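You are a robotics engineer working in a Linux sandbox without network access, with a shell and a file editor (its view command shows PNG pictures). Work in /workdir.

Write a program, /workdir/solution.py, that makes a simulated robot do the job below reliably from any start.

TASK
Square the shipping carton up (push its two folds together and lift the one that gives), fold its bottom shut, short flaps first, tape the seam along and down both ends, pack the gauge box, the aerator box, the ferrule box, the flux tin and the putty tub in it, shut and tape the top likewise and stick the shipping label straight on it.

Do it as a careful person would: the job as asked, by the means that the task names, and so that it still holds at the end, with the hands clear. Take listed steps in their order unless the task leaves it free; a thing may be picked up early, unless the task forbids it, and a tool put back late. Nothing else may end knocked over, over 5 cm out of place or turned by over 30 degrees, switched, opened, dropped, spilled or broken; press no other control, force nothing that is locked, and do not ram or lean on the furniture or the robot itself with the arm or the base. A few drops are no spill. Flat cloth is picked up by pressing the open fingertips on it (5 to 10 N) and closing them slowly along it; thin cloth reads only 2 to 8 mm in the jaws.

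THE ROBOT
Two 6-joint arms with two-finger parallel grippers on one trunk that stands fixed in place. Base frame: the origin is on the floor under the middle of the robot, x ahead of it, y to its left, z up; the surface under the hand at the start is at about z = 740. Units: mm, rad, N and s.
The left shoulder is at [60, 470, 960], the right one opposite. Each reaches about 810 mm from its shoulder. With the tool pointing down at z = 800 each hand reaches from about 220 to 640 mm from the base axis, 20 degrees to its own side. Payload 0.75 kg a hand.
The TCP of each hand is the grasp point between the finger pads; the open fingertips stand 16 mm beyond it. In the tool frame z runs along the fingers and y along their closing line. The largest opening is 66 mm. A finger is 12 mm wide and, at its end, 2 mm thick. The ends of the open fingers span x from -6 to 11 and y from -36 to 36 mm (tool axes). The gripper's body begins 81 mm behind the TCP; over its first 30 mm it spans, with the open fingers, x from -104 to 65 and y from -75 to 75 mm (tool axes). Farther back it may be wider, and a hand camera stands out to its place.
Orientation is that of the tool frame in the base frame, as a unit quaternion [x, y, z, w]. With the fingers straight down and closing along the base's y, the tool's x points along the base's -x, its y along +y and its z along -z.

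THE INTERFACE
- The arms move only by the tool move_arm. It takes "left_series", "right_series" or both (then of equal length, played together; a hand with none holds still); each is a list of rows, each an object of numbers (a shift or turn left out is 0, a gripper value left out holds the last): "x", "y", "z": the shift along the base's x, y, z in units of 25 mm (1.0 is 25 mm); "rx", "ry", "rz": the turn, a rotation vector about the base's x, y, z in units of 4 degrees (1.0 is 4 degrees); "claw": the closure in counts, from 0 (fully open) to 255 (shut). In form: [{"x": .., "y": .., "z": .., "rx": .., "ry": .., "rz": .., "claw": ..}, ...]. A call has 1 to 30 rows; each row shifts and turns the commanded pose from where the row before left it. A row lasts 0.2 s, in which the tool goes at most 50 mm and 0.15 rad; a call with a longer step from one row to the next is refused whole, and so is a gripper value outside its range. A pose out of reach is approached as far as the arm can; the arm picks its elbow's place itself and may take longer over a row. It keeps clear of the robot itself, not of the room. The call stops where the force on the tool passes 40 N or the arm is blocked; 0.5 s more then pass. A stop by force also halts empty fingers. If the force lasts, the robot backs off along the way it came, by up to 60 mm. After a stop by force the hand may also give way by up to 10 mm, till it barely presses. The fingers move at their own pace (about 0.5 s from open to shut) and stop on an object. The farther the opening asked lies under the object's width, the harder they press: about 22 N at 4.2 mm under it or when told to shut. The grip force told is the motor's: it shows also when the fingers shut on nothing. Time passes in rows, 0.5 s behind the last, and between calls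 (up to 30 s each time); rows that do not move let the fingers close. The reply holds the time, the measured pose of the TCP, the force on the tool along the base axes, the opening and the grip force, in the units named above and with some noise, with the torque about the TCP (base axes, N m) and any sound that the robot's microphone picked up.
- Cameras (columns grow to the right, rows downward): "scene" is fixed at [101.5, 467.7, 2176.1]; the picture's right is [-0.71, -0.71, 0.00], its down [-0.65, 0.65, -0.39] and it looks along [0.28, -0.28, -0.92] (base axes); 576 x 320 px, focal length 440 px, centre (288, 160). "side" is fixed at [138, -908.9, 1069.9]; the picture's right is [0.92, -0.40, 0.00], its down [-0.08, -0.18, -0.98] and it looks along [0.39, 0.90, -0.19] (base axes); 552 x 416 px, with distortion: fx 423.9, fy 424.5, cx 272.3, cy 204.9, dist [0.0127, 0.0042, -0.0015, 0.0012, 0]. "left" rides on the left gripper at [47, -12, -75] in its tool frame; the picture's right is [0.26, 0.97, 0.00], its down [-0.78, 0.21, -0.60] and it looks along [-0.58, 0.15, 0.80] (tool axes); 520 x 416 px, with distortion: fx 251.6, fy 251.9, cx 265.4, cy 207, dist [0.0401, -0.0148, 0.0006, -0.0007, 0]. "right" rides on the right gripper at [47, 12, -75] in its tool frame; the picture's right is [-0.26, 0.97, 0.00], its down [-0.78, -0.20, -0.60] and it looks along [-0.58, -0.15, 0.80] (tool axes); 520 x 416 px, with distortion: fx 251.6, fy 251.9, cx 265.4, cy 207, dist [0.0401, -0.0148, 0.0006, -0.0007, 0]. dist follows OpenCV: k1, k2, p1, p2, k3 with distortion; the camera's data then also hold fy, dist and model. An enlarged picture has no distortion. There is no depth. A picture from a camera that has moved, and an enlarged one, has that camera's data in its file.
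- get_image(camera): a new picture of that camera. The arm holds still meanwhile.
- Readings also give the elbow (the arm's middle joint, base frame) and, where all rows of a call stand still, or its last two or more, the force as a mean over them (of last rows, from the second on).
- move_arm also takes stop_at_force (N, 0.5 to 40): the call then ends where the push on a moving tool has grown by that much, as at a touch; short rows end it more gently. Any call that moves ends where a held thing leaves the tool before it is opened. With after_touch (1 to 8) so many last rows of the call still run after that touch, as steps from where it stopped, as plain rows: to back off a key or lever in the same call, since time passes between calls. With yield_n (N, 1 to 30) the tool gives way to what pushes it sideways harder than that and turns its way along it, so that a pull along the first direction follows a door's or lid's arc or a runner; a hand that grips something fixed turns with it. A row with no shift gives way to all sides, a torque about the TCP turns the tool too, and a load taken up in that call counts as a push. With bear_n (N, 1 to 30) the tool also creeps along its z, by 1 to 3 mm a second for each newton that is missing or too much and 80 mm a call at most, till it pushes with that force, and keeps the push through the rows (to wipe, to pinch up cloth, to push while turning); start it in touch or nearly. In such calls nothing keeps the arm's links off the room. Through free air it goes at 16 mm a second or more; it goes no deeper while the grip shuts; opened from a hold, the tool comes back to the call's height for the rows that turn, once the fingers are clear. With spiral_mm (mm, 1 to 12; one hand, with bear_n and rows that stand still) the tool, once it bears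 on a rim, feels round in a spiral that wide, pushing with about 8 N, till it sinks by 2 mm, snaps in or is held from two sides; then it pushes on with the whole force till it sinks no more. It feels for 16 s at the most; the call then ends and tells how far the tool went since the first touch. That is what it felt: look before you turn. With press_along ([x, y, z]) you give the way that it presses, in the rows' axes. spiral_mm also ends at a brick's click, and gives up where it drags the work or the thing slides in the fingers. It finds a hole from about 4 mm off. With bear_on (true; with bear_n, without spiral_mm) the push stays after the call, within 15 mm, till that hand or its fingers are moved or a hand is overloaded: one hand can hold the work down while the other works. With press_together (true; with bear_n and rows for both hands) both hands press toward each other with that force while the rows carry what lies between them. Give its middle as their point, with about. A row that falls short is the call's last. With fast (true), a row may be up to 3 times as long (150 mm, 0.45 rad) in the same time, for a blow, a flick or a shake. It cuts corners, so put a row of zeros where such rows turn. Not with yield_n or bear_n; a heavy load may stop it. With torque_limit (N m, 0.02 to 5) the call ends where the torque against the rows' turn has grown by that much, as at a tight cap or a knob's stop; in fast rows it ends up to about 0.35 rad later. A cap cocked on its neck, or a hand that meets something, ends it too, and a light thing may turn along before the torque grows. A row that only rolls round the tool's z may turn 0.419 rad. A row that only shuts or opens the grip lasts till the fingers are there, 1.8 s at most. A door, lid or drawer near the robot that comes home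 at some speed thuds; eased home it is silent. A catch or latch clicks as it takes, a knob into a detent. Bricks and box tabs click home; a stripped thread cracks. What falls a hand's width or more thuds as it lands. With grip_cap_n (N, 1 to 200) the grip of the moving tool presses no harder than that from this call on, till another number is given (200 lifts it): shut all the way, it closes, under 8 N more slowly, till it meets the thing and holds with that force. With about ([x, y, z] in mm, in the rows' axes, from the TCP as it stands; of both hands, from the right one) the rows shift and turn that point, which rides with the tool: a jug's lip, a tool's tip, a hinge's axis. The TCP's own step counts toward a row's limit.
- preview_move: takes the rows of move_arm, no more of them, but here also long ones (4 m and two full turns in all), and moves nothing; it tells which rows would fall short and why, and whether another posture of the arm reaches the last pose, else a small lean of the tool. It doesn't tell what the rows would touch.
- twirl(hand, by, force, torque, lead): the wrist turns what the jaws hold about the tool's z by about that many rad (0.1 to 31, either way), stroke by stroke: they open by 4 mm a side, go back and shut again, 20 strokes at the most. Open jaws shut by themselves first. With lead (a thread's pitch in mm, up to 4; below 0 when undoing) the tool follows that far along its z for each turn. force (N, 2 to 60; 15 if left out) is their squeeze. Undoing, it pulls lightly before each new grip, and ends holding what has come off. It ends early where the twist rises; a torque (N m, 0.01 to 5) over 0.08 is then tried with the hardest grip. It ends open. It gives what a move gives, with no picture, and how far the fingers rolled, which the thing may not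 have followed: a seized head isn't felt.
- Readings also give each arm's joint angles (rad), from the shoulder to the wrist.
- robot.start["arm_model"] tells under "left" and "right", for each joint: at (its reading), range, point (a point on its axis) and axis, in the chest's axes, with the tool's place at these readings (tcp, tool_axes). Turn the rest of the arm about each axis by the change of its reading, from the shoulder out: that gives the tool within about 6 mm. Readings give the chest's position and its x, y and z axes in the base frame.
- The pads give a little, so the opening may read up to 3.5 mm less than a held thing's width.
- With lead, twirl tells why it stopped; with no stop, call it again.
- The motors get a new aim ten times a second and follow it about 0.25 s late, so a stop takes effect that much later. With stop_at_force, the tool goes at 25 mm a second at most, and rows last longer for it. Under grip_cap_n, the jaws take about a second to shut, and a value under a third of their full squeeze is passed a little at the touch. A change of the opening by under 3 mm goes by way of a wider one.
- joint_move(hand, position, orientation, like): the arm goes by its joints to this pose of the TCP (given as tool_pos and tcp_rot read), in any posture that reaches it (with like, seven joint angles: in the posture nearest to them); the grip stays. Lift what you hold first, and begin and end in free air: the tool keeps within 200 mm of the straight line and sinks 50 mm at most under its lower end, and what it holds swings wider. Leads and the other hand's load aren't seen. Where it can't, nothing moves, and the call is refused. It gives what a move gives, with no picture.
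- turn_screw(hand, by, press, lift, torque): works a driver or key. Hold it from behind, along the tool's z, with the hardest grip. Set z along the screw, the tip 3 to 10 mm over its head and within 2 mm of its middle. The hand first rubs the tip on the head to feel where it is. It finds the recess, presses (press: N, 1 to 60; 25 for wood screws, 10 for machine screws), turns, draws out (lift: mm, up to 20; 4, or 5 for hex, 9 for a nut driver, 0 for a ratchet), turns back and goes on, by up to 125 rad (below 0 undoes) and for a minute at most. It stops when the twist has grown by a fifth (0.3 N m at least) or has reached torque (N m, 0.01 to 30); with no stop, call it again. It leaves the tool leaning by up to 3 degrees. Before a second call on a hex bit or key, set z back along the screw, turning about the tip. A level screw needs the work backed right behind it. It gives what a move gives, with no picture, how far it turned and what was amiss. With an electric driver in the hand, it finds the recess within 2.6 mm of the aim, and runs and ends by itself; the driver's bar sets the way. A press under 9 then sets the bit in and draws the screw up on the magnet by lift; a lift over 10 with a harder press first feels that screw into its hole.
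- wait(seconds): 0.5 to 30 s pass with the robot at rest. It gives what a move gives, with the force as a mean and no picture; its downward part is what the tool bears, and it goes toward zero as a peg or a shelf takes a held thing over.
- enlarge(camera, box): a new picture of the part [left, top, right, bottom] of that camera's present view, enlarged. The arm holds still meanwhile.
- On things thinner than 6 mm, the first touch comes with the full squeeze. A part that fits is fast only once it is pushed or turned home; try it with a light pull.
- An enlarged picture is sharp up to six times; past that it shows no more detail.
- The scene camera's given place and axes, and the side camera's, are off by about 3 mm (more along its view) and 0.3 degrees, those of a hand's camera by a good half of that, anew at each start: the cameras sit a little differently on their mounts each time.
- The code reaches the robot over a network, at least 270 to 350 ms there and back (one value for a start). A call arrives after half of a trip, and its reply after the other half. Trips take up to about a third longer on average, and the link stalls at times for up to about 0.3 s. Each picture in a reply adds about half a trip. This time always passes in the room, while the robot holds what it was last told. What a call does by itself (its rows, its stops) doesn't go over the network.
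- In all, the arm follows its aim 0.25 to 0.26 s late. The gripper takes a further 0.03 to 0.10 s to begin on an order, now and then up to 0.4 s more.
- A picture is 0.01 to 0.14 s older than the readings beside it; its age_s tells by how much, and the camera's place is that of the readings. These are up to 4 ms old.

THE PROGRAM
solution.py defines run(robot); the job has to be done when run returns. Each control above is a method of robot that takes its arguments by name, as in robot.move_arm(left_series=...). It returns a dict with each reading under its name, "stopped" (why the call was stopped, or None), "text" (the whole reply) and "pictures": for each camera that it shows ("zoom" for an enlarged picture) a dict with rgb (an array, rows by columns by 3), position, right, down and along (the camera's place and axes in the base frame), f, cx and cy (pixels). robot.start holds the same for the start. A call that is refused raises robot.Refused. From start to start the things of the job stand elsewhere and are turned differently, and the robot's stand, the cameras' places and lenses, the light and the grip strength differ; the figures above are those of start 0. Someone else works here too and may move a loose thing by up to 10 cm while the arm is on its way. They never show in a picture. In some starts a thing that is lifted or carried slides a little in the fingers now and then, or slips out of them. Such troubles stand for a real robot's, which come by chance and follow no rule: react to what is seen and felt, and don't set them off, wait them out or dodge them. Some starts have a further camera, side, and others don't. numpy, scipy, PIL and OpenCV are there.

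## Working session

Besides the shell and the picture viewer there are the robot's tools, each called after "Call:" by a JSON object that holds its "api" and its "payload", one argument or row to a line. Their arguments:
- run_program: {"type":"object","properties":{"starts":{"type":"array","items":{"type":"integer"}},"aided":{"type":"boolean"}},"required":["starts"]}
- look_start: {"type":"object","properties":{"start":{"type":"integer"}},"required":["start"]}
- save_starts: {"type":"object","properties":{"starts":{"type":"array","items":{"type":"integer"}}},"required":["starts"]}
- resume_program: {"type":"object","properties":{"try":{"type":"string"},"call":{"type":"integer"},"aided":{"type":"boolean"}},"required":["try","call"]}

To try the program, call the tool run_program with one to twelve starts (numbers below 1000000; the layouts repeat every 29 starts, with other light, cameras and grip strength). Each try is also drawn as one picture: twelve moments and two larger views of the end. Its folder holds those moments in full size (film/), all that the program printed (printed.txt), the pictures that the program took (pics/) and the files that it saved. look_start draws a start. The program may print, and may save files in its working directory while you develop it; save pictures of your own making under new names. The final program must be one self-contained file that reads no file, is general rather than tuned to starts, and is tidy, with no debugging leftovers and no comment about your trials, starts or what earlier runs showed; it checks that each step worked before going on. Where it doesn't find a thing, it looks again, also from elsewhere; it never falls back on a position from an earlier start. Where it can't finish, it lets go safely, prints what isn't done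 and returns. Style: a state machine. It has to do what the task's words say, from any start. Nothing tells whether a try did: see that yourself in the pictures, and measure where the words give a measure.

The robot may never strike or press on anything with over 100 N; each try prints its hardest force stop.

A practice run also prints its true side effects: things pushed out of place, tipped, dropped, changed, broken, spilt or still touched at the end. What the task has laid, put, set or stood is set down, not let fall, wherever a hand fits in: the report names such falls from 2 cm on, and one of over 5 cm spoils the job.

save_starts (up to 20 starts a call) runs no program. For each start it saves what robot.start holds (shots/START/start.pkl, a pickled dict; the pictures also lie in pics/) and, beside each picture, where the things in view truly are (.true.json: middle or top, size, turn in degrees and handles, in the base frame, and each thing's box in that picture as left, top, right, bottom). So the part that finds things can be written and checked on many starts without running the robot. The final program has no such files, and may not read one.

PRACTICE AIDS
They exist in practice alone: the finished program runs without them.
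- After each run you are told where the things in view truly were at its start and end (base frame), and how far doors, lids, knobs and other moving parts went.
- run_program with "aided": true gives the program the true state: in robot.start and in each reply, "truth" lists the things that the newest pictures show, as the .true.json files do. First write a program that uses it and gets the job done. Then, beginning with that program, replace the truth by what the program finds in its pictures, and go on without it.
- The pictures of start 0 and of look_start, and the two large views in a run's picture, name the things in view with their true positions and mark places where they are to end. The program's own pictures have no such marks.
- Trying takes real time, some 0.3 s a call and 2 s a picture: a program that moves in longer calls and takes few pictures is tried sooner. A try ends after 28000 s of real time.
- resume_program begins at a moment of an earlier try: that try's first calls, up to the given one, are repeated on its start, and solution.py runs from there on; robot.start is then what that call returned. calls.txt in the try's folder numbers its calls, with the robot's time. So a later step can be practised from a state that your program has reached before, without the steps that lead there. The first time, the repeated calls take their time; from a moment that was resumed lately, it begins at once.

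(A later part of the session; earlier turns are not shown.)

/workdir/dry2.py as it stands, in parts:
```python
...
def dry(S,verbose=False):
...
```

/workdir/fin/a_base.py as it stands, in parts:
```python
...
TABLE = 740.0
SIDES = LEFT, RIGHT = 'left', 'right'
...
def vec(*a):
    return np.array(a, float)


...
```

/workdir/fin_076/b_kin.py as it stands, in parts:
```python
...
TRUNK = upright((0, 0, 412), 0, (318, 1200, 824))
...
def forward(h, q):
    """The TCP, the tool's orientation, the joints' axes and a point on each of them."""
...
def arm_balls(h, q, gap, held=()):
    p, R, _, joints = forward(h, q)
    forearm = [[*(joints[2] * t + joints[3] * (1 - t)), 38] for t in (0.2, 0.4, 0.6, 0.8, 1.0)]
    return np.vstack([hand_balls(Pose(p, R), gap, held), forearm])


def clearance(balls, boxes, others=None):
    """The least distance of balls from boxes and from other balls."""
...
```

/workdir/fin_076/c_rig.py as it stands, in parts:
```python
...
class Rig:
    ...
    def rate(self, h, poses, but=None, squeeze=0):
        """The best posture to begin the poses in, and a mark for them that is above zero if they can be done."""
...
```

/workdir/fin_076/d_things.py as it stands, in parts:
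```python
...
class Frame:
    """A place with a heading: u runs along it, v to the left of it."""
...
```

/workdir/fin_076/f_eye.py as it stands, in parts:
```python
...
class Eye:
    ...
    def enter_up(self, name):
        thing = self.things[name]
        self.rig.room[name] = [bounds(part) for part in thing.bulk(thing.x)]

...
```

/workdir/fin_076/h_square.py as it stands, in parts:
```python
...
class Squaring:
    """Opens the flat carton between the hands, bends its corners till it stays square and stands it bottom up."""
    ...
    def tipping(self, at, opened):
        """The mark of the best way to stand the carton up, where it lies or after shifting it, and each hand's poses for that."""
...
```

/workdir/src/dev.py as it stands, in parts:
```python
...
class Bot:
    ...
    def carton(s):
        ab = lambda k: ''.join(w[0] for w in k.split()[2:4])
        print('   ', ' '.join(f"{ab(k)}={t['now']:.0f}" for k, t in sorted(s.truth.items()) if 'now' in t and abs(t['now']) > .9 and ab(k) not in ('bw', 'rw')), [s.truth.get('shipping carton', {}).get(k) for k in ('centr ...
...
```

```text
truly, at the end (base frame, mm): shipping carton middle [349.0, -166.0, 792.0], turned 152.0 degrees; gauge box middle [371.0, -42.0, 765.0], turned -118.0 degrees; shipping carton inside top [390.0, -90.0, 748.0], turned 152.0 degrees; aerator box middle [434.0, -66.0, 761.0], turned -118.0 degrees; ferrule box middle [397.0, -132.0, 760.0], turned -119.0 degrees; flux tin middle [372.0, -39.0, 795.0], turned 70.0 degrees; putty tub middle [335.0, -108.0, 766.0], turned 98.0 degrees; shipping label middle [378.0, -129.0, 845.0], turned -118.0 degrees; shipping carton front top flap middle [370.0, -128.0, 843.0], turned to 90.2 degrees (shut 90.0, open 0.0); red tape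 gun middle [444.0, -491.0, 769.0], turned 10.0 degrees; shipping carton right top flap middle [321.0, -53.0, 839.0], turned to 90.0 degrees (shut 90.0, open 0.0); shipping carton left top flap middle [461.0, -126.0, 837.0], turned to 93.0 degrees (shut 90.0, open 0.0); shipping carton front bottom flap middle [370.0, -128.0, 742.0], turned to 90.0 degrees (shut 90.0, open 0.0); shipping carton right wall middle [283.0, -33.0, 792.0], turned to 90.5 degrees (shut 90.0, open 0.0); shipping carton back top flap middle [412.0, -52.0, 843.0], turned to 90.2 degrees (shut 90.0, open 0.0); shipping carton left wall middle [498.0, -147.0, 792.0], turned to 90.5 degrees (shut 90.0, open 0.0)
truly, parts that move: shipping carton front bottom flap turns from 90 (shut) to 0 (open) degrees: 0 at the start, -38.6 to 90.6 on the way, 90 at the end; shipping carton left bottom flap turns from 90 (shut) to 0 (open) degrees: 0 at the start, -18.9 to 160.3 on the way, 89.7 at the end; shipping carton back bottom flap turns from 90 (shut) to 0 (open) degrees: 0 at the start, -24.3 to 90.6 on the way, 90 at the end; shipping carton left wall turns from 90 (shut) to 0 (open) degrees: 2 at the start, 2 to 135 on the way, 90.5 at the end; shipping carton right bottom flap turns from 90 (shut) to 0 (open) degrees: -0 at the start, -13.2 to 157.8 on the way, 89.7 at the end; shipping carton back wall turns from 90 (shut) to 0 (open) degrees: 178 at the start, 45 to 178 on the way, 89.5 at the end; shipping carton left top flap turns from 90 (shut) to 0 (open) degrees: 0 at the start, 0 to 158 on the way, 93 at the end; shipping carton front top flap turns from 90 (shut) to 0 (open) degrees: 0 at the start, -102.8 to 90.9 on the way, 90.2 at the end
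clear: the fingers missed the gauge box

start 254: the program ran to its end; ended at 1641 s after 681 calls; force stops 0; side effects: none; picture: runs/076_start254/film.png
truly, at the start (base frame, mm): shipping carton middle [425.0, 100.0, 742.0], turned -87.0 degrees; gauge box middle [403.0, 311.0, 758.0], turned -20.0 degrees; shipping carton inside top [380.0, 98.0, 828.0], turned -87.0 degrees; aerator box middle [434.0, 407.0, 755.0], turned -100.0 degrees; ferrule box middle [317.0, 434.0, 754.0], turned -66.0 degrees; flux tin middle [612.0, 287.0, 752.0], turned -71.0 degrees; putty tub middle [663.0, 99.0, 759.0], turned -145.0 degrees; shipping label middle [667.0, -279.0, 815.0], turned -98.0 degrees; shipping carton back bottom flap middle [339.0, -74.0, 752.0], turned to 0.0 degrees (shut 90.0, open 0.0); shipping carton right bottom flap middle [344.0, -109.0, 745.0], turned to -0.0 degrees (shut 90.0, open 0.0); shipping carton back wall middle [433.0, -70.0, 752.0], turned to 178.0 degrees (shut 90.0, open 0.0); shipping carton front bottom flap middle [331.0, 95.0, 742.0], turned to 0.0 degrees (shut 90.0, open 0.0); shipping carton left bottom flap middle [333.0, 131.0, 749.0], turned to 0.0 degrees (shut 90.0, open 0.0); shipping carton right wall middle [434.0, -105.0, 745.0], turned to 2.0 degrees (shut 90.0, open 0.0); shipping carton left wall middle [423.0, 135.0, 749.0], turned to 2.0 degrees (shut 90.0, open 0.0); shipping carton back top flap middle [526.0, -66.0, 752.0], turned to 0.0 degrees (shut 90.0, open 0.0)
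truly, at the end (base frame, mm): shipping carton middle [342.0, -136.0, 792.0], turned 158.0 degrees; gauge box middle [347.0, -5.0, 765.0], turned 69.0 degrees; shipping carton inside top [374.0, -55.0, 748.0], turned 158.0 degrees; aerator box middle [411.0, -28.0, 761.0], turned -111.0 degrees; ferrule box middle [387.0, -93.0, 760.0], turned 69.0 degrees; flux tin middle [347.0, -8.0, 795.0], turned -62.0 degrees; putty tub middle [321.0, -77.0, 766.0], turned 103.0 degrees; shipping label middle [366.0, -97.0, 845.0], turned -112.0 degrees; red tape gun middle [439.0, -384.0, 769.0], turned 16.0 degrees; shipping carton front top flap middle [358.0, -96.0, 843.0], turned to 90.2 degrees (shut 90.0, open 0.0); shipping carton right top flap middle [300.0, -25.0, 839.0], turned to 89.9 degrees (shut 90.0, open 0.0); shipping carton front bottom flap middle [358.0, -96.0, 742.0], turned to 90.0 degrees (shut 90.0, open 0.0); shipping carton left top flap middle [446.0, -84.0, 835.0], turned to 95.1 degrees (shut 90.0, open 0.0); shipping carton right wall middle [259.0, -10.0, 792.0], turned to 89.0 degrees (shut 90.0, open 0.0)
truly, parts that move: shipping carton back bottom flap turns from 90 (shut) to 0 (open) degrees: 0 at the start, -25.1 to 90.5 on the way, 90 at the end; shipping carton right bottom flap turns from 90 (shut) to 0 (open) degrees: -0 at the start, -12.6 to 156.1 on the way, 89.7 at the end; shipping carton back wall turns from 90 (shut) to 0 (open) degrees: 178 at the start, 45 to 178 on the way, 91 at the end; shipping carton front bottom flap turns from 90 (shut) to 0 (open) degrees: 0 at the start, -42.2 to 90.5 on the way, 90 at the end; shipping carton left bottom flap turns from 90 (shut) to 0 (open) degrees: 0 at the start, -18.3 to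 159.2 on the way, 89.7 at the end; shipping carton right wall turns from 90 (shut) to 0 (open) degrees: 2 at the start, 2 to 135 on the way, 89 at the end; shipping carton left wall turns from 90 (shut) to 0 (open) degrees: 2 at the start, 2 to 135 on the way, 89 at the end; shipping carton back top flap turns from 90 (shut) to 0 (open) degrees: 0 at the start, -99.3 to 90.4 on the way, 90.1 at the end

start 256: the program ran to its end; ended at 1612 s after 667 calls; force stops 1, the hardest at 40 N; side effects: none; picture: runs/076_start256/film.png
truly, at the start (base frame, mm): gauge box middle [338.0, 273.0, 758.0], turned -63.0 degrees; shipping carton inside top [430.0, -115.0, 828.0], turned -90.0 degrees; aerator box middle [615.0, 56.0, 755.0], turned -94.0 degrees; ferrule box middle [587.0, 252.0, 754.0], turned -86.0 degrees; flux tin middle [400.0, 158.0, 752.0], turned -120.0 degrees; putty tub middle [670.0, 161.0, 759.0], turned 61.0 degrees; shipping label middle [695.0, -475.0, 815.0], turned -90.0 degrees; shipping carton front bottom flap middle [381.0, -115.0, 742.0], turned to 0.0 degrees (shut 90.0, open 0.0); shipping carton left bottom flap middle [385.0, -80.0, 749.0], turned to 0.0 degrees (shut 90.0, open 0.0); shipping carton back bottom flap middle [381.0, -285.0, 752.0], turned to 0.0 degrees (shut 90.0, open 0.0); shipping carton left wall middle [475.0, -80.0, 749.0], turned to 2.0 degrees (shut 90.0, open 0.0); shipping carton right bottom flap middle [385.0, -320.0, 745.0], turned to -0.0 degrees (shut 90.0, open 0.0); shipping carton back wall middle [475.0, -285.0, 752.0], turned to 178.0 degrees (shut 90.0, open 0.0); shipping carton right wall middle [475.0, -320.0, 745.0], turned to 2.0 degrees (shut 90.0, open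 0.0); shipping carton left top flap middle [565.0, -80.0, 749.0], turned to 0.0 degrees (shut 90.0, open 0.0); shipping carton front top flap middle [569.0, -115.0, 742.0], turned to 0.0 degrees (shut 90.0, open 0.0)
truly, at the end (base frame, mm): shipping carton middle [360.0, -169.0, 792.0], turned 152.0 degrees; gauge box middle [379.0, -45.0, 765.0], turned 62.0 degrees; shipping carton inside top [400.0, -93.0, 748.0], turned 152.0 degrees; aerator box middle [441.0, -68.0, 761.0], turned 63.0 degrees; ferrule box middle [406.0, -134.0, 760.0], turned 64.0 degrees; flux tin middle [379.0, -44.0, 795.0], turned -118.0 degrees; putty tub middle [343.0, -113.0, 766.0], turned -116.0 degrees; shipping label middle [382.0, -123.0, 845.0], turned -117.0 degrees; shipping carton front top flap middle [380.0, -131.0, 843.0], turned to 90.2 degrees (shut 90.0, open 0.0); shipping carton right top flap middle [329.0, -53.0, 839.0], turned to 89.9 degrees (shut 90.0, open 0.0); shipping carton left top flap middle [467.0, -129.0, 835.0], turned to 95.9 degrees (shut 90.0, open 0.0); shipping carton front bottom flap middle [380.0, -131.0, 742.0], turned to 90.0 degrees (shut 90.0, open 0.0); red tape gun middle [497.0, -592.0, 769.0], turned 11.0 degrees; shipping carton right wall middle [290.0, -34.0, 792.0], turned to 88.0 degrees (shut 90.0, open 0.0); shipping carton back top flap middle [416.0, -51.0, 843.0], turned to 90.2 degrees (shut 90.0, open 0.0); shipping carton left wall middle [506.0, -148.0, 792.0], turned to 88.0 degrees (shut 90.0, open 0.0)
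truly, parts that move: shipping carton front bottom flap turns from 90 (shut) to 0 (open) degrees: 0 at the start, -1.4 to 90.5 on the way, 90 at the end; shipping carton left bottom flap turns from 90 (shut) to 0 (open) degrees: 0 at the start, -18 to 157.3 on the way, 89.7 at the end; shipping carton back bottom flap turns from 90 (shut) to 0 (open) degrees: 0 at the start, -2.7 to 90.6 on the way, 90 at the end; shipping carton left wall turns from 90 (shut) to 0 (open) degrees: 2 at the start, 2 to 134.2 on the way, 88 at the end; shipping carton right bottom flap turns from 90 (shut) to 0 (open) degrees: -0 at the start, -13.2 to 161.4 on the way, 89.7 at the end; shipping carton back wall turns from 90 (shut) to 0 (open) degrees: 178 at the start, 45.8 to 178 on the way, 92 at the end; shipping carton right wall turns from 90 (shut) to 0 (open) degrees: 2 at the start, 2 to 134.2 on the way, 88 at the end; shipping carton left top flap turns from 90 (shut) to 0 (open) degrees: 0 at the start, -0.1 to 157.9 on the way, 95.9 at the end

start 257: the program ran to its end; ended at 1608 s after 642 calls; force stops 0; side effects: none; picture: runs/076_start257/film.png
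truly, at the start (base frame, mm): shipping carton middle [449.0, -13.0, 742.0], turned -91.0 degrees; gauge box middle [314.0, 259.0, 758.0], turned 46.0 degrees; shipping carton inside top [404.0, -12.0, 828.0], turned -91.0 degrees; aerator box middle [427.0, 408.0, 755.0], turned -29.0 degrees; ferrule box middle [492.0, 221.0, 754.0], turned -43.0 degrees; flux tin middle [511.0, 402.0, 752.0], turned 11.0 degrees; putty tub middle [589.0, 272.0, 759.0], turned 51.0 degrees; shipping label middle [678.0, -401.0, 815.0], turned -65.0 degrees; shipping carton front bottom flap middle [355.0, -11.0, 742.0], turned to 0.0 degrees (shut 90.0, open 0.0); shipping carton back bottom flap middle [351.0, -180.0, 752.0], turned to 0.0 degrees (shut 90.0, open 0.0); shipping carton left bottom flap middle [360.0, 24.0, 749.0], turned to 0.0 degrees (shut 90.0, open 0.0); shipping carton left wall middle [450.0, 22.0, 749.0], turned to 2.0 degrees (shut 90.0, open 0.0); shipping carton back wall middle [445.0, -183.0, 752.0], turned to 178.0 degrees (shut 90.0, open 0.0); shipping carton left top flap middle [540.0, 20.0, 749.0], turned to 0.0 degrees (shut 90.0, open 0.0); shipping carton front top flap middle [543.0, -15.0, 742.0], turned to 0.0 degrees (shut 90.0, open 0.0); shipping carton back top flap middle [538.0, -185.0, 752.0], turned to 0.0 degrees (shut 90.0, open 0.0)
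truly, at the end (base frame, mm): shipping carton middle [358.0, -179.0, 792.0], turned 153.0 degrees; gauge box middle [375.0, -51.0, 765.0], turned 62.0 degrees; shipping carton inside top [398.0, -102.0, 748.0], turned 153.0 degrees; aerator box middle [439.0, -77.0, 761.0], turned -117.0 degrees; ferrule box middle [405.0, -141.0, 760.0], turned 63.0 degrees; flux tin middle [376.0, -50.0, 795.0], turned 43.0 degrees; putty tub middle [341.0, -122.0, 766.0], turned -69.0 degrees; shipping label middle [380.0, -139.0, 845.0], turned -117.0 degrees; shipping carton front top flap middle [378.0, -140.0, 843.0], turned to 90.2 degrees (shut 90.0, open 0.0); red tape gun middle [443.0, -489.0, 769.0], turned 12.0 degrees; shipping carton right top flap middle [328.0, -64.0, 839.0], turned to 89.9 degrees (shut 90.0, open 0.0); shipping carton left top flap middle [467.0, -138.0, 836.0], turned to 94.7 degrees (shut 90.0, open 0.0); shipping carton front bottom flap middle [378.0, -140.0, 742.0], turned to 90.0 degrees (shut 90.0, open 0.0); shipping carton right wall middle [289.0, -45.0, 792.0], turned to 89.1 degrees (shut 90.0, open 0.0); shipping carton back top flap middle [416.0, -62.0, 843.0], turned to 90.1 degrees (shut 90.0, open 0.0); shipping carton left wall middle [506.0, -157.0, 792.0], turned to 89.1 degrees (shut 90.0, open 0.0)
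truly, parts that move: shipping carton front bottom flap turns from 90 (shut) to 0 (open) degrees: 0 at the start, 0 to 90.4 on the way, 90 at the end; shipping carton back bottom flap turns from 90 (shut) to 0 (open) degrees: 0 at the start, 0 to 90.4 on the way, 90 at the end; shipping carton left bottom flap turns from 90 (shut) to 0 (open) degrees: 0 at the start, -19 to 155.6 on the way, 89.7 at the end; shipping carton left wall turns from 90 (shut) to 0 (open) degrees: 2 at the start, 2 to 135 on the way, 89.1 at the end; shipping carton back wall turns from 90 (shut) to 0 (open) degrees: 178 at the start, 45 to 178 on the way, 90.9 at the end; shipping carton left top flap turns from 90 (shut) to 0 (open) degrees: 0 at the start, 0 to 155.9 on the way, 94.7 at the end; shipping carton front top flap turns from 90 (shut) to 0 (open) degrees: 0 at the start, -98.9 to 90.5 on the way, 90.2 at the end; shipping carton back top flap turns from 90 (shut) to 0 (open) degrees: 0 at the start, -103.6 to 90.4 on the way, 90.1 at the end

start 258: the program ran to its end; ended at 1664 s after 679 calls; force stops 1, the hardest at 40 N; side effects: none; picture: runs/076_start258/film.png
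truly, at the start (base frame, mm): shipping carton middle [443.0, 22.0, 742.0], turned -84.0 degrees; gauge box middle [318.0, 185.0, 758.0], turned 18.0 degrees; shipping carton inside top [399.0, 17.0, 828.0], turned -84.0 degrees; aerator box middle [291.0, 348.0, 755.0], turned 81.0 degrees; ferrule box middle [480.0, 402.0, 754.0], turned 40.0 degrees; flux tin middle [379.0, 347.0, 752.0], turned -10.0 degrees; putty tub middle [464.0, 222.0, 759.0], turned 106.0 degrees; shipping label middle [661.0, -348.0, 815.0], turned -95.0 degrees; shipping carton front bottom flap middle [350.0, 12.0, 742.0], turned to 0.0 degrees (shut 90.0, open 0.0); shipping carton left bottom flap middle [350.0, 47.0, 749.0], turned to 0.0 degrees (shut 90.0, open 0.0); shipping carton back bottom flap middle [368.0, -157.0, 752.0], turned to 0.0 degrees (shut 90.0, open 0.0); shipping carton left wall middle [440.0, 57.0, 749.0], turned to 2.0 degrees (shut 90.0, open 0.0); shipping carton right bottom flap middle [375.0, -192.0, 745.0], turned to -0.0 degrees (shut 90.0, open 0.0); shipping carton back wall middle [461.0, -147.0, 752.0], turned to 178.0 degrees (shut 90.0, open 0.0); shipping carton left top flap middle [529.0, 66.0, 749.0], turned to 0.0 degrees (shut 90.0, open 0.0); shipping carton right wall middle [465.0, -183.0, 745.0], turned to 2.0 degrees (shut 90.0, open 0.0)
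truly, at the end (base frame, mm): shipping carton middle [368.0, -170.0, 792.0], turned 153.0 degrees; gauge box middle [385.0, -42.0, 765.0], turned -117.0 degrees; shipping carton inside top [408.0, -93.0, 748.0], turned 153.0 degrees; aerator box middle [448.0, -70.0, 761.0], turned 63.0 degrees; ferrule box middle [413.0, -131.0, 760.0], turned -117.0 degrees; flux tin middle [387.0, -41.0, 795.0], turned 52.0 degrees; putty tub middle [352.0, -109.0, 766.0], turned -14.0 degrees; shipping label middle [387.0, -126.0, 845.0], turned -118.0 degrees; shipping carton front top flap middle [388.0, -132.0, 843.0], turned to 90.2 degrees (shut 90.0, open 0.0); red tape gun middle [448.0, -491.0, 769.0], turned 11.0 degrees; shipping carton right top flap middle [336.0, -54.0, 839.0], turned to 89.9 degrees (shut 90.0, open 0.0); shipping carton left top flap middle [474.0, -129.0, 834.0], turned to 96.2 degrees (shut 90.0, open 0.0); shipping carton front bottom flap middle [388.0, -132.0, 742.0], turned to 90.0 degrees (shut 90.0, open 0.0); shipping carton right wall middle [297.0, -36.0, 792.0], turned to 87.9 degrees (shut 90.0, open 0.0); shipping carton back top flap middle [422.0, -51.0, 843.0], turned to 90.1 degrees (shut 90.0, open 0.0); shipping carton left wall middle [513.0, -147.0, 792.0], turned to 87.9 degrees (shut 90.0, open 0.0)
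truly, parts that move: shipping carton front bottom flap turns from 90 (shut) to 0 (open) degrees: 0 at the start, -1.4 to 90.4 on the way, 90 at the end; shipping carton left bottom flap turns from 90 (shut) to 0 (open) degrees: 0 at the start, -20 to 156.4 on the way, 89.7 at the end; shipping carton back bottom flap turns from 90 (shut) to 0 (open) degrees: 0 at the start, -2.5 to 90.4 on the way, 90 at the end; shipping carton left wall turns from 90 (shut) to 0 (open) degrees: 2 at the start, 2 to 134.8 on the way, 87.9 at the end; shipping carton right bottom flap turns from 90 (shut) to 0 (open) degrees: -0 at the start, -13.1 to 158.7 on the way, 89.7 at the end; shipping carton back wall turns from 90 (shut) to 0 (open) degrees: 178 at the start, 45.2 to 178 on the way, 92.1 at the end; shipping carton left top flap turns from 90 (shut) to 0 (open) degrees: 0 at the start, 0 to 158.8 on the way, 96.2 at the end; shipping carton right wall turns from 90 (shut) to 0 (open) degrees: 2 at the start, 2 to 134.8 on the way, 87.9 at the end
stow_gun: a move was cut short: stopped in row 11 (right hand): the held thing left the tool; the commanded pose is now th
pack: the ferrule box has slipped out of the fingers

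start 259: the program ran to its end; ended at 1631 s after 661 calls; force stops 0; side effects: none; picture: runs/076_start259/film.png
truly, at the start (base frame, mm): shipping carton middle [475.0, 85.0, 742.0], turned -90.0 degrees; gauge box middle [636.0, 384.0, 758.0], turned -100.0 degrees; shipping carton inside top [430.0, 85.0, 828.0], turned -90.0 degrees; aerator box middle [502.0, 259.0, 755.0], turned 129.0 degrees; ferrule box middle [669.0, 204.0, 754.0], turned 46.0 degrees; flux tin middle [530.0, 353.0, 752.0], turned -136.0 degrees; putty tub middle [423.0, 497.0, 759.0], turned 37.0 degrees; shipping label middle [695.0, -275.0, 815.0], turned -90.0 degrees; shipping carton back bottom flap middle [381.0, -85.0, 752.0], turned to 0.0 degrees (shut 90.0, open 0.0); shipping carton front bottom flap middle [381.0, 85.0, 742.0], turned to 0.0 degrees (shut 90.0, open 0.0); shipping carton back wall middle [475.0, -85.0, 752.0], turned to 178.0 degrees (shut 90.0, open 0.0); shipping carton left bottom flap middle [385.0, 120.0, 749.0], turned to 0.0 degrees (shut 90.0, open 0.0); shipping carton left wall middle [475.0, 120.0, 749.0], turned to 2.0 degrees (shut 90.0, open 0.0); shipping carton back top flap middle [569.0, -85.0, 752.0], turned to 0.0 degrees (shut 90.0, open 0.0); shipping carton front top flap middle [569.0, 85.0, 742.0], turned to 0.0 degrees (shut 90.0, open 0.0); shipping carton left top flap middle [565.0, 120.0, 749.0], turned to 0.0 degrees (shut 90.0, open 0.0)
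truly, at the end (base frame, mm): shipping carton middle [360.0, -167.0, 792.0], turned 152.0 degrees; gauge box middle [380.0, -42.0, 765.0], turned -118.0 degrees; shipping carton inside top [401.0, -90.0, 748.0], turned 152.0 degrees; aerator box middle [444.0, -66.0, 761.0], turned 64.0 degrees; ferrule box middle [407.0, -132.0, 760.0], turned 64.0 degrees; flux tin middle [382.0, -39.0, 795.0], turned -74.0 degrees; putty tub middle [346.0, -104.0, 766.0], turned -111.0 degrees; shipping label middle [382.0, -122.0, 845.0], turned -118.0 degrees; shipping carton front top flap middle [381.0, -129.0, 843.0], turned to 90.2 degrees (shut 90.0, open 0.0); red tape gun middle [489.0, -382.0, 769.0], turned 17.0 degrees; shipping carton right top flap middle [330.0, -50.0, 839.0], turned to 89.9 degrees (shut 90.0, open 0.0); shipping carton left top flap middle [467.0, -127.0, 836.0], turned to 93.7 degrees (shut 90.0, open 0.0); shipping carton front bottom flap middle [381.0, -129.0, 742.0], turned to 90.0 degrees (shut 90.0, open 0.0); shipping carton right wall middle [291.0, -31.0, 792.0], turned to 87.9 degrees (shut 90.0, open 0.0); shipping carton back top flap middle [416.0, -49.0, 843.0], turned to 90.2 degrees (shut 90.0, open 0.0); shipping carton left wall middle [506.0, -146.0, 792.0], turned to 87.9 degrees (shut 90.0, open 0.0)
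truly, parts that move: shipping carton back bottom flap turns from 90 (shut) to 0 (open) degrees: 0 at the start, -3.6 to 90.5 on the way, 90 at the end; shipping carton front bottom flap turns from 90 (shut) to 0 (open) degrees: 0 at the start, -2.5 to 90.5 on the way, 90 at the end; shipping carton back wall turns from 90 (shut) to 0 (open) degrees: 178 at the start, 45 to 178 on the way, 92.1 at the end; shipping carton left bottom flap turns from 90 (shut) to 0 (open) degrees: 0 at the start, -18.6 to 159.2 on the way, 89.7 at the end; shipping carton left wall turns from 90 (shut) to 0 (open) degrees: 2 at the start, 2 to 135 on the way, 87.9 at the end; shipping carton back top flap turns from 90 (shut) to 0 (open) degrees: 0 at the start, -105.1 to 90.3 on the way, 90.2 at the end; shipping carton front top flap turns from 90 (shut) to 0 (open) degrees: 0 at the start, -100.2 to 90.4 on the way, 90.2 at the end; shipping carton left top flap turns from 90 (shut) to 0 (open) degrees: 0 at the start, 0 to 158.9 on the way, 93.7 at the end

start 260: the program ran to its end; ended at 1674 s after 770 calls; force stops 0; side effects: none; picture: runs/076_start260/film.png
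truly, at the start (base frame, mm): shipping carton middle [448.0, 68.0, 742.0], turned -83.0 degrees; gauge box middle [402.0, 351.0, 758.0], turned 15.0 degrees; shipping carton inside top [403.0, 63.0, 828.0], turned -83.0 degrees; aerator box middle [570.0, 261.0, 755.0], turned 76.0 degrees; ferrule box middle [585.0, 484.0, 754.0], turned 163.0 degrees; flux tin middle [614.0, 121.0, 752.0], turned 121.0 degrees; putty tub middle [282.0, 434.0, 759.0], turned -155.0 degrees; shipping label middle [674.0, -283.0, 815.0], turned -72.0 degrees; shipping carton back bottom flap middle [376.0, -112.0, 752.0], turned to 0.0 degrees (shut 90.0, open 0.0); shipping carton front bottom flap middle [354.0, 56.0, 742.0], turned to 0.0 degrees (shut 90.0, open 0.0); shipping carton left bottom flap middle [354.0, 92.0, 749.0], turned to 0.0 degrees (shut 90.0, open 0.0); shipping carton left wall middle [443.0, 103.0, 749.0], turned to 2.0 degrees (shut 90.0, open 0.0); shipping carton back wall middle [469.0, -100.0, 752.0], turned to 178.0 degrees (shut 90.0, open 0.0); shipping carton left top flap middle [532.0, 115.0, 749.0], turned to 0.0 degrees (shut 90.0, open 0.0); shipping carton front top flap middle [541.0, 80.0, 742.0], turned to 0.0 degrees (shut 90.0, open 0.0); shipping carton back top flap middle [562.0, -88.0, 752.0], turned to 0.0 degrees (shut 90.0, open 0.0)
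truly, at the end (base frame, mm): shipping carton middle [356.0, -168.0, 792.0], turned 152.0 degrees; gauge box middle [379.0, -44.0, 765.0], turned 62.0 degrees; shipping carton inside top [396.0, -92.0, 748.0], turned 152.0 degrees; aerator box middle [442.0, -71.0, 761.0], turned 62.0 degrees; ferrule box middle [407.0, -137.0, 760.0], turned -119.0 degrees; flux tin middle [377.0, -47.0, 795.0], turned -177.0 degrees; putty tub middle [344.0, -112.0, 766.0], turned 58.0 degrees; shipping label middle [674.0, -283.0, 815.0], turned -72.0 degrees; red tape gun middle [447.0, -387.0, 769.0], turned 19.0 degrees; shipping carton front top flap middle [376.0, -130.0, 843.0], turned to 90.2 degrees (shut 90.0, open 0.0); shipping carton right top flap middle [328.0, -56.0, 839.0], turned to 90.0 degrees (shut 90.0, open 0.0); shipping carton front bottom flap middle [376.0, -130.0, 742.0], turned to 90.0 degrees (shut 90.0, open 0.0); shipping carton left top flap middle [468.0, -128.0, 835.0], turned to 95.1 degrees (shut 90.0, open 0.0); shipping carton right wall middle [290.0, -35.0, 792.0], turned to 91.0 degrees (shut 90.0, open 0.0); shipping carton back top flap middle [419.0, -54.0, 843.0], turned to 90.3 degrees (shut 90.0, open 0.0); shipping carton left wall middle [505.0, -149.0, 792.0], turned to 91.0 degrees (shut 90.0, open 0.0)
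truly, parts that move: shipping carton back bottom flap turns from 90 (shut) to 0 (open) degrees: 0 at the start, -20.7 to 90.6 on the way, 90 at the end; shipping carton front bottom flap turns from 90 (shut) to 0 (open) degrees: 0 at the start, -42.1 to 90.6 on the way, 90 at the end; shipping carton left bottom flap turns from 90 (shut) to 0 (open) degrees: 0 at the start, -18.6 to 156.8 on the way, 89.8 at the end; shipping carton left wall turns from 90 (shut) to 0 (open) degrees: 2 at the start, 2 to 135 on the way, 91 at the end; shipping carton back wall turns from 90 (shut) to 0 (open) degrees: 178 at the start, 45 to 178 on the way, 89 at the end; shipping carton left top flap turns from 90 (shut) to 0 (open) degrees: 0 at the start, 0 to 158.5 on the way, 95.1 at the end; shipping carton front top flap turns from 90 (shut) to 0 (open) degrees: 0 at the start, -103 to 91.1 on the way, 90.2 at the end; shipping carton back top flap turns from 90 (shut) to 0 (open) degrees: 0 at the start, -102.7 to 90.3 on the way, 90.3 at the end
take_label: the label does not keep its place
take_label: the label does not keep its place
take_label: the label does not keep its place
take_label: the label does not keep its place
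take_label: the label does not keep its place
take_label: the label does not keep its place
Not done: sticking the label on
```

```bash
cd /workdir
ls runs/076_start260/pics | tail -30; tail -30 runs/076_start235/calls.txt; ls runs/076_start235/pics | tail -8; ls runs/076_start235
```

```text
796_zoom.json
796_zoom.png
797_zoom.json
797_zoom.png
800_zoom.json
800_zoom.png
801_zoom.json
801_zoom.png
804_zoom.json
804_zoom.png
805_zoom.json
805_zoom.png
810_zoom.json
810_zoom.png
811_zoom.json
811_zoom.png
816_zoom.json
816_zoom.png
817_zoom.json
817_zoom.png
821_zoom.json
821_zoom.png
822_zoom.json
822_zoom.png
825_zoom.json
825_zoom.png
826_zoom.json
826_zoom.png
831_zoom.json
831_zoom.png
152 337.0 s move_arm
153 338.2 s move_arm
154 340.0 s joint_move
155 346.8 s move_arm
156 350.0 s move_arm
157 351.4 s move_arm
158 352.4 s move_arm
159 352.8 s enlarge
160 354.6 s move_arm
161 356.0 s move_arm
162 357.0 s move_arm
163 357.3 s enlarge
164 359.1 s move_arm
165 360.5 s move_arm
166 361.6 s move_arm
167 361.9 s enlarge
168 363.6 s move_arm
169 365.1 s move_arm
170 366.2 s move_arm
171 366.5 s enlarge
172 368.3 s move_arm
173 369.6 s move_arm
174 370.7 s move_arm
175 371.0 s enlarge
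176 372.8 s move_arm
177 374.2 s move_arm
178 375.3 s move_arm
179 382.1 s move_arm
180 384.1 s move_arm
181 388.1 s move_arm
200_zoom.json
200_zoom.png
205_zoom.json
205_zoom.png
211_zoom.json
211_zoom.png
216_zoom.json
216_zoom.png
calls.txt
film
film.png
pics
printed.txt
solution.py
```

View /workdir/runs/076_start235/film.png

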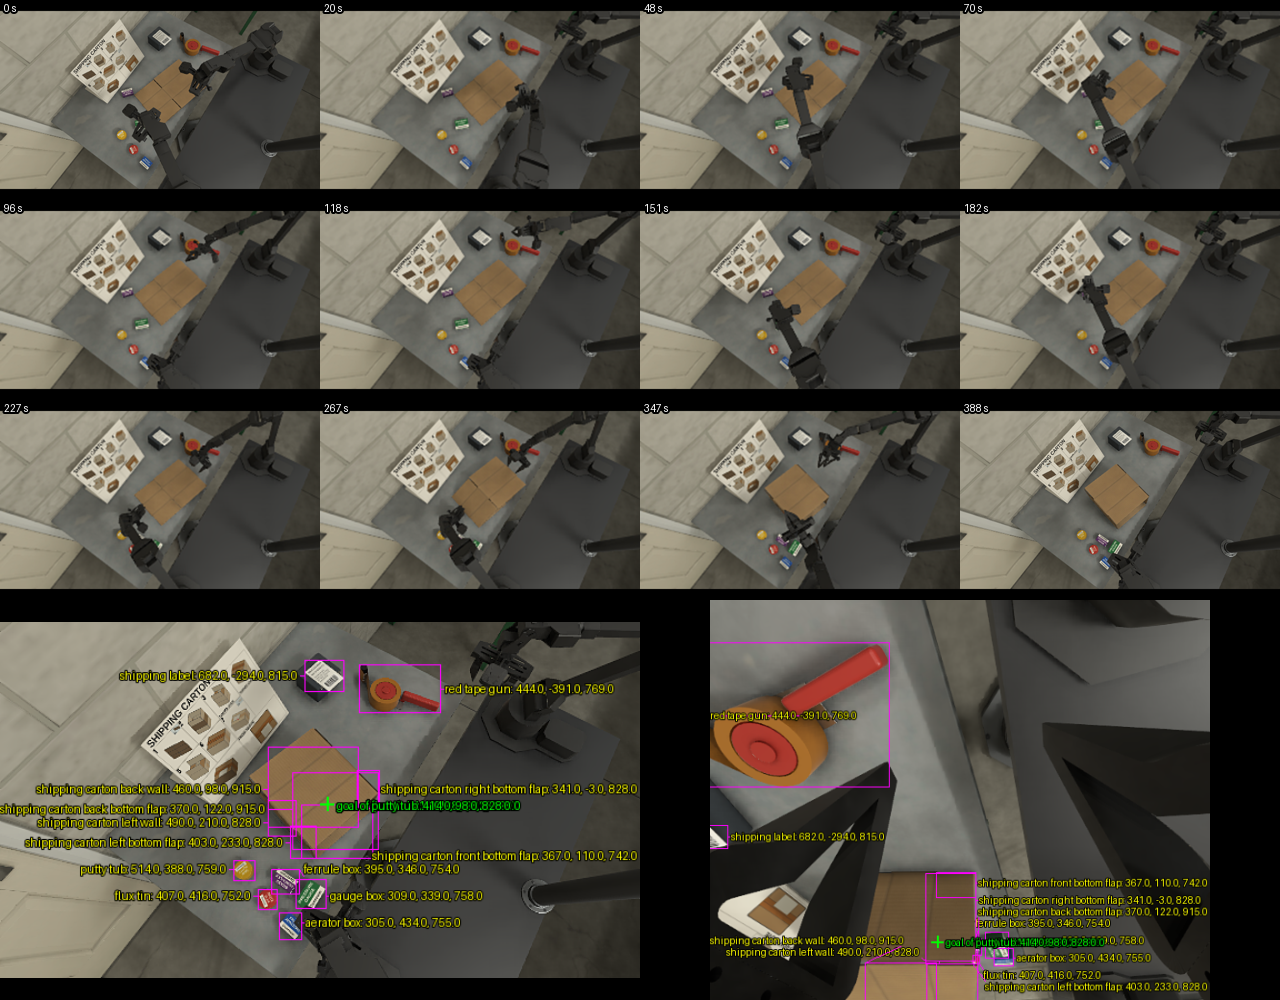

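```bash
cd /workdir && cat pic.py | head -20; cat ld.py; cat fin/dev.py | head -100; tail -150 runs/076_start260/calls.txt | head -60 | tr '\n' ';'; ls runs/076_start260/pics/*.png | tail -62 | xargs -n1 basename | tr '\n' ' '
```

```text
"""pic.py cols scale run:from-to[:camera] ... : the enlarged pictures of those calls of my log"""
import sys,re,glob,os
def pics(run):
    calls=[(int(m[1]),m[2]) for m in re.finditer(r'^== (\d+) enlarge (\w+)',open(f'/workdir/runs/{run}/log.txt').read(),re.M)]
    files=sorted(glob.glob(f'/workdir/runs/{run}/pics/*zoom.png'),key=lambda f:int(os.path.basename(f).split('_')[0]))
    return [(n,c,f) for (n,c),f in zip(calls,files[len(files)-len(calls):])]
if __name__=='__main__':
    out=[]
    for a in sys.argv[3:]:
        run,span,*cam=a.split(':'); lo,hi=(list(map(int,span.split('-')))*2)[:2]
        for n,c,f in pics(run):
            if lo<=n<=hi and (not cam or c[0] in cam[0]):
                g=f'/tmp/{run[-7:].replace("start","s")}_{n}{c[0]}.png'; os.system(f'cp {f} {g}'); out.append(g)
    print(*[os.path.basename(f) for f in out]); os.system(f'cd /workdir; python3 mont.py {sys.argv[1]} {sys.argv[2]} '+' '.join(out))
"""load(run, call) -> the job as it was at that mark, with the present code"""
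exec(open('/workdir/vl.py').read())
import types
_m = sys.modules['_sol'] = types.ModuleType('_sol')
FACT = {'standing_carton': standing_carton, 'solid': solid, 'lying_item': lying_item}
class Made:
    def __call__(s, x): return FACT[s.name](*s.a)(x)
for n, c in list(globals().items()):
    if isinstance(c, (type, types.FunctionType)): setattr(_m, n, c)
def load(run, call):
    M = pickle.load(open(f'/workdir/runs/{run}/marks.pkl', 'rb')); k = [k for k in M if k.endswith(f'@{call}')][0]
    job, n, T = pickle.loads(M[k]); return job, T

# ---------------------------------------------------------------- DEV
import pickle, traceback, sys, types, time
_m = sys.modules['_sol'] = types.ModuleType('_sol')
class Made:
    def __init__(s, name, *a): s.name, s.a = name, a
    def __call__(s, x): return FACT[s.name](*s.a)(x)
FACT = {'standing_carton': standing_carton, 'solid': solid, 'lying_item': lying_item}
def standing_carton(*a): return Made('standing_carton', *a)
def solid(*a): return Made('solid', *a)
def lying_item(*a): return Made('lying_item', *a)
np.set_printoptions(suppress=True, linewidth=200, precision=2)
TRUTH = {}; COUNT = [0]; MARKS = {}; CAMS = {}
_call = Rig.call
def call(self, name, **k):
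    COUNT[0] += 1; r = _call(self, name, **k)
    for t in r.get('truth') or []: TRUTH[t['name']] = t
    if name == 'get_image': CAMS[k['camera']] = r['pictures'][k['camera']]
    s = f"== {COUNT[0]} {name} " + (str(len(next(iter(k.values())))) + ' ' + ''.join(h[0] for h in k) if name == 'move_arm' else k.get('camera', ''))
    if 'left_tool_pos' in r:
        s += f" t{r['t']}"
        for h, a in self.arm.items():
            if h + '_series' in k or k.get('hand') == h: s += f"\n   {h[0]} p{(a.pose().p + a.pose().R @ a.point).round()} miss{a.miss().round()} r{angle(a.pose().R, a.goal.R):.0f} trim{a.trim.round()} F{np.round(r[h + '_contact_force'])} push{a.goal.push.round()} w{a.width} q{a.joints}"
        s += ''.join('\n   !! ' + l[:200] for l in r['text'].split('\n') if l.startswith(('heard', 'stopped')) or 'reach' in l or 'body' in l)
    open('log.txt', 'a').write(s + '\n'); return r
Rig.call = call
def flaps():
    ab = lambda k: ''.join(w[0] for w in k.split()[2:4])
    return ' '.join(f"{ab(k)}={t['now']:.0f}" for k, t in sorted(TRUTH.items()) if 'now' in t and abs(t['now']) > .9 and ab(k) not in ('bw', 'rw')) + ' ' + str([TRUTH.get('shipping carton', {}).get(k) for k in ('centre', 'yaw', 'tilt')])
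def note(*a): open('log.txt', 'a').write('## ' + ' '.join(map(str, a)) + '\n')
def peek(rig, P, w=200, cam='side'):
    if not HAS_SIDE[0]: cam = 'scene'; w = w * .7
    if cam not in CAMS: rig.call('get_image', camera=cam)
    c = CAMS[cam]; H, W = c['rgb'].shape[:2]; d = P - np.array(c['position']); x = c['cx'] + c['f'] * (d @ c['right']) / (d @ c['along']); y = c['cy'] + c['f'] * (d @ c['down']) / (d @ c['along']); hh = w * H / W
    x = min(max(x - w / 2, 0), W - w); y = min(max(y - hh / 2, 0), H - hh); rig.call('enlarge', camera=cam, box=[float(x), float(y), float(x + w), float(y + hh)]); open('log.txt', 'a').write('## ' + flaps() + '\n')
RESUMED = False; HAS_SIDE = [False]
def register():
    for n, c in list(globals().items()):
        if isinstance(c, (type, types.FunctionType)) and c.__name__ == n and c.__module__ in (__name__, Rig.__module__, Pose.__module__, None, 'builtins') and n != 'register': c.__module__ = '_sol'; setattr(_m, n, c)
def mark(name, job):
    rig = job.rig; rig.wait(.5); robot, rig.robot = rig.robot, None
    for p in job.eye.lens.values(): p.rgb = p.rgb[:1, :1]
    MARKS[f'{name}@{COUNT[0]}'] = pickle.dumps((job, COUNT[0], TRUTH)); rig.robot = robot; pickle.dump(MARKS, open('marks.pkl', 'wb')); open('log.txt', 'a').write(f'## MARK {name}@{COUNT[0]}\n')
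def resume(robot):
    import glob, re
    global RESUMED
    if 't' not in robot.start or robot.start['t'] < 1: return Job(robot), 'survey'
    for run, n in re.findall(r'(\S+) (\d+)', open('/workdir/resume.txt').read()):
        f = f'/workdir/runs/{run}/log.txt'; m = re.search(r'wait +t([\d.]+)\n## MARK (\w+@' + n + ')\n', open(f).read())
        job, n, T = pickle.loads(pickle.load(open(f.replace('log.txt', 'marks.pkl'), 'rb'))[m[2]])
        FOUND.append((max(norm(a.reading.p - robot.start[h + '_tool_pos']) for h, a in job.rig.arm.items()) + .05 * abs(float(m[1]) - robot.start['t']), f, m[2], job, n, T))
    off, f, name, job, COUNT[0], T = min(FOUND, key=lambda e: e[0]); TRUTH.update(T); job.rig.robot = robot; RESUMED = True; note('resumed', f[14:-8], name, round(off, 1))
    for a in job.rig.arm.values(): a.read(robot.start); a.lapsed = getattr(a, 'lapsed', False)
    return job, name.split('@')[0]
FOUND = []; TRACE = {}; STATE = ['']
_move = Rig.move
def move(self, paths, *a, **k):
    try: return _move(self, paths, *a, **k)
    finally:
        t = TRACE.get(STATE[0])
        if t and (len(t) < 3 or any(norm(self.arm[h].goal.push) > 0 for h in paths)): peek(self, vec(*t[0]), t[1])
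Rig.move = move
def watch(*states):
    for name in states:
        def step(self, f=getattr(Job, name), name=name):
            HAS_SIDE[0] = 'side' in self.eye.lens; mark(name, self); STATE[0] = name; t0 = time.process_time()
            try: r = f(self)
            except (Trouble, self.rig.robot.Refused) as e: note('TROUBLE', name, e, flaps()); peek(self.rig, level(self.carton.x, 830), 330); raise
            except Exception as e: note('TROUBLE', name, 'CRASH', traceback.format_exc().replace('\n', ' | ')[-600:]); raise Trouble('crash ' + repr(e))
            note(name, '>', r, f'cpu{time.process_time() - t0:.0f}m{__import__("resource").getrusage(0).ru_maxrss >> 10}', time.strftime('%H:%M'), self.carton.x.round().astype(int).tolist(), flaps()); return r
        setattr(Job, name, step)
_spot = Eye.spot
def spot(self, name, picture, reach, anew=False):
    r = _spot(self, name, picture, reach, anew); t = TRUTH.get({'carton': 'shipping carton', 'label': 'shipping label'}.get(name, name), {})
    open('log.txt', 'a').write(f"## spot {name} {r} {self.things[name].x.round(1)} true {t.get('centre')} {t.get('yaw')} {flaps().split('[')[0] if name == 'carton' else ''}\n"); return r
Eye.spot = spot
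_match = Eye.match
_fit = fit
def fit(*a, **k):
    r = _fit(*a, **k); open('log.txt', 'a').write(f"## fit {r.x.round(1)} match {r.match:.2f} seen {r.seen:.2f}\n"); return r
_roll = Taping.roll
def roll(self, top, steps):
    out = []
    for s in steps:
        n = len(self.rig.heard); _roll(self, top, [s]); p = self.arm.pose(); out.append(' '.join(map(str, [*(top.of(p.p + p.R @ self.arm.point) * vec(-1, 1, 1)).round().astype(int), ''.join(w.strip()[0] for w in ','.join(self.rig.heard[n:]).split(',') if w).replace('s', 'SNAP')])))
    note('ROLL', '; '.join(out))
Taping.roll = roll
def told(cls, name):
    def wrapped(self, *a, f=getattr(cls, name), **k):
        r = f(self, *a, **k); note('RESULT', name, r if name != 'held_gun' else (r[0].round(), np.degrees(turn_between(a[0], r[1])).round()), TRUTH.get('shipping label') if name == 'askew' else ''); return r
    setattr(cls, name, wrapped)
told(Taping, 'inspect'); told(Labelling, 'askew'); told(Eye, 'held_gun')
_span = Squaring.span
def span(self):
    r = _span(self); note('SPAN', round(r, 1), self.slant); return r
Squaring.span = span
told(Squaring, 'catch')
621 1498.8 s move_arm;622 1500.1 s wait;623 1500.4 s enlarge;624 1505.6 s move_arm;625 1505.8 s enlarge;626 1506.3 s enlarge;627 1506.8 s enlarge;628 1510.3 s move_arm;629 1512.1 s joint_move;630 1513.8 s move_arm;631 1515.4 s move_arm;632 1516.6 s move_arm;633 1517.9 s wait;634 1518.2 s enlarge;635 1518.7 s enlarge;636 1519.8 s move_arm;637 1521.0 s move_arm;638 1522.3 s wait;639 1522.6 s enlarge;640 1523.1 s enlarge;641 1524.3 s move_arm;642 1525.5 s move_arm;643 1526.8 s wait;644 1527.1 s enlarge;645 1527.5 s enlarge;646 1528.7 s move_arm;647 1529.9 s move_arm;648 1531.2 s wait;649 1531.5 s enlarge;650 1532.0 s enlarge;651 1533.6 s move_arm;652 1535.4 s joint_move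;653 1538.8 s move_arm;654 1539.1 s enlarge;655 1539.6 s enlarge;656 1543.0 s move_arm;657 1544.8 s joint_move;658 1546.4 s move_arm;659 1547.7 s wait;660 1548.0 s enlarge;661 1548.5 s enlarge;662 1549.7 s move_arm;663 1551.0 s wait;664 1551.3 s enlarge;665 1551.8 s enlarge;666 1553.0 s move_arm;667 1554.2 s wait;668 1554.5 s enlarge;669 1555.0 s enlarge;670 1556.2 s move_arm;671 1557.5 s wait;672 1557.8 s enlarge;673 1558.3 s enlarge;674 1559.9 s move_arm;675 1561.7 s joint_move;676 1565.1 s move_arm;677 1565.3 s enlarge;678 1565.9 s enlarge;679 1569.3 s move_arm;680 1571.1 s joint_move;680_zoom.png 685_zoom.png 687_zoom.png 688_zoom.png 689_zoom.png 696_zoom.png 697_zoom.png 701_zoom.png 702_zoom.png 706_zoom.png 707_zoom.png 711_zoom.png 712_zoom.png 716_zoom.png 717_zoom.png 722_zoom.png 723_zoom.png 726_zoom.png 727_zoom.png 730_zoom.png 731_zoom.png 734_zoom.png 735_zoom.png 739_zoom.png 740_zoom.png 745_zoom.png 746_zoom.png 749_zoom.png 750_zoom.png 754_zoom.png 755_zoom.png 758_zoom.png 759_zoom.png 763_zoom.png 764_zoom.png 769_zoom.png 770_zoom.png 773_zoom.png 774_zoom.png 777_zoom.png 778_zoom.png 781_zoom.png 782_zoom.png 786_zoom.png 787_zoom.png 792_zoom.png 793_zoom.png 796_zoom.png 797_zoom.png 800_zoom.png 801_zoom.png 804_zoom.png 805_zoom.png 810_zoom.png 811_zoom.png 816_zoom.png 817_zoom.png 821_zoom.png 822_zoom.png 825_zoom.png 826_zoom.png 831_zoom.png 
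```

```bash
cd /workdir && cat > t80.py <<'EOF'
from dry2 import *
class Stop(BaseException): pass
J={}
def stand(s):
    J['s']=s; raise Stop()
Squaring.stand=stand
try: dry(3)
except Stop: pass
s=J['s']; rig=s.rig
for at,op in ((Frame(vec(457,86,TABLE),-105),94),(Frame(vec(480,-20,TABLE),-90),90),(Frame(vec(465,55,TABLE),-104),90),(Frame(vec(425,105,TABLE),-90),90),(Frame(vec(435,-20,TABLE),-90),90)):
    s.carton.x[:]=*at.origin[:2],at.yaw,op; s.eye.enter_up('carton')
    m,plans=s.tipping(at,op)
    print(at.origin,at.yaw,'mark',m)
    for h in SIDES:
        mk,q=rig.rate(h,plans[h],('carton',)); p,R,ax,j=forward(h,q)
        print(' ',h,'%.2f'%mk,np.array2string(q,precision=2),'tcp',p,'z',np.array2string(R[:,2],precision=2),'x',np.array2string(R[:,0],precision=2),'elbow',j[2],'wrist',j[3],'trunk',round(clearance(arm_balls(h,q,56),[TRUNK])))
EOF
python3 t80.py | grep -v JUMP
```

```text
[457.  86. 740.] -105.0 mark -0.0029968821514142346
  left -0.00 [ 0.88  0.53  2.83 -2.75  1.61  0.15] tcp [324.  271.3 864.2] z [ 0.87 -0.46 -0.16] x [ 0.17 -0.01  0.98] elbow [ 189.7  314.5 1189.3] wrist [149.4 362.8 896. ] trunk 16
  right 0.25 [ 1.53  0.74  1.43 -1.17  1.36  2.06] tcp [259.4   9.4 883.8] z [ 0.9  -0.08 -0.43] x [-0.44 -0.04 -0.9 ] elbow [  70.1 -222.8 1139.9] wrist [ 80.2  24.6 970.6] trunk 30
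[480. -20. 740.] -90.0 mark 0.2295729602459906
  left 0.23 [ 1.32  0.31  2.18 -1.58  0.89  2.37] tcp [311.7 114.4 888.5] z [ 0.85 -0.18 -0.5 ] x [-0.49  0.1  -0.87] elbow [  97.2  326.  1227.3] wrist [142.5 150.3 988.4] trunk 67
  right 0.24 [ 1.32  0.29  2.35 -1.76  0.97  2.59] tcp [ 308.9 -154.9  883.1] z [ 0.89  0.19 -0.42] x [-0.41 -0.09 -0.91] elbow [  95.8 -332.  1230.6] wrist [ 131.9 -192.6  967.5] trunk 57
[465.  55. 740.] -104.0 mark 0.24105992512554214
  left 0.24 [ 0.96  0.04  2.64 -2.4   0.67 -0.35] tcp [334.2 226.1 888.5] z [ 0.78 -0.38 -0.5 ] x [ 0.45 -0.22  0.87] elbow [ 101.9  410.7 1257.2] wrist [178.8 301.9 988.3] trunk 25
  right 0.25 [ 1.51  0.61  1.7  -1.25  1.26  2.26] tcp [266.4 -34.5 883.1] z [ 0.91 -0.03 -0.42] x [-0.42  0.01 -0.91] elbow [  72.8 -248.6 1170.7] wrist [ 85.5 -28.2 967.5] trunk 30
[425. 105. 740.] -90.0 mark 0.17744701034244628
  left 0.18 [ 1.43  0.02  2.67 -1.63  0.95  2.62] tcp [256.7 239.4 888.5] z [ 0.85 -0.18 -0.5 ] x [-0.49  0.1  -0.87] elbow [  69.3  404.3 1258.6] wrist [ 87.5 275.3 988.3] trunk 41
  right 0.25 [ 1.53  0.52  1.88 -1.44  1.09  2.32] tcp [253.9 -29.9 883.1] z [ 0.89  0.19 -0.42] x [-0.41 -0.09 -0.91] elbow [  68.5 -268.6 1190. ] wrist [ 76.9 -67.6 967.5] trunk 28
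[435. -20. 740.] -90.0 mark 0.22611397569706793
  left 0.23 [ 1.45  0.29  2.21 -1.48  0.97  2.39] tcp [266.7 114.4 888.5] z [ 0.85 -0.18 -0.5 ] x [-0.49  0.1  -0.87] elbow [  76.8  327.  1229.9] wrist [ 97.5 150.3 988.4] trunk 44
  right 0.24 [ 1.47  0.27  2.38 -1.62  1.05  2.6 ] tcp [ 263.9 -154.9  883.1] z [ 0.89  0.19 -0.42] x [-0.41 -0.09 -0.91] elbow [  73.4 -332.1 1232.7] wrist [  86.9 -192.6  967.5] trunk 30
```

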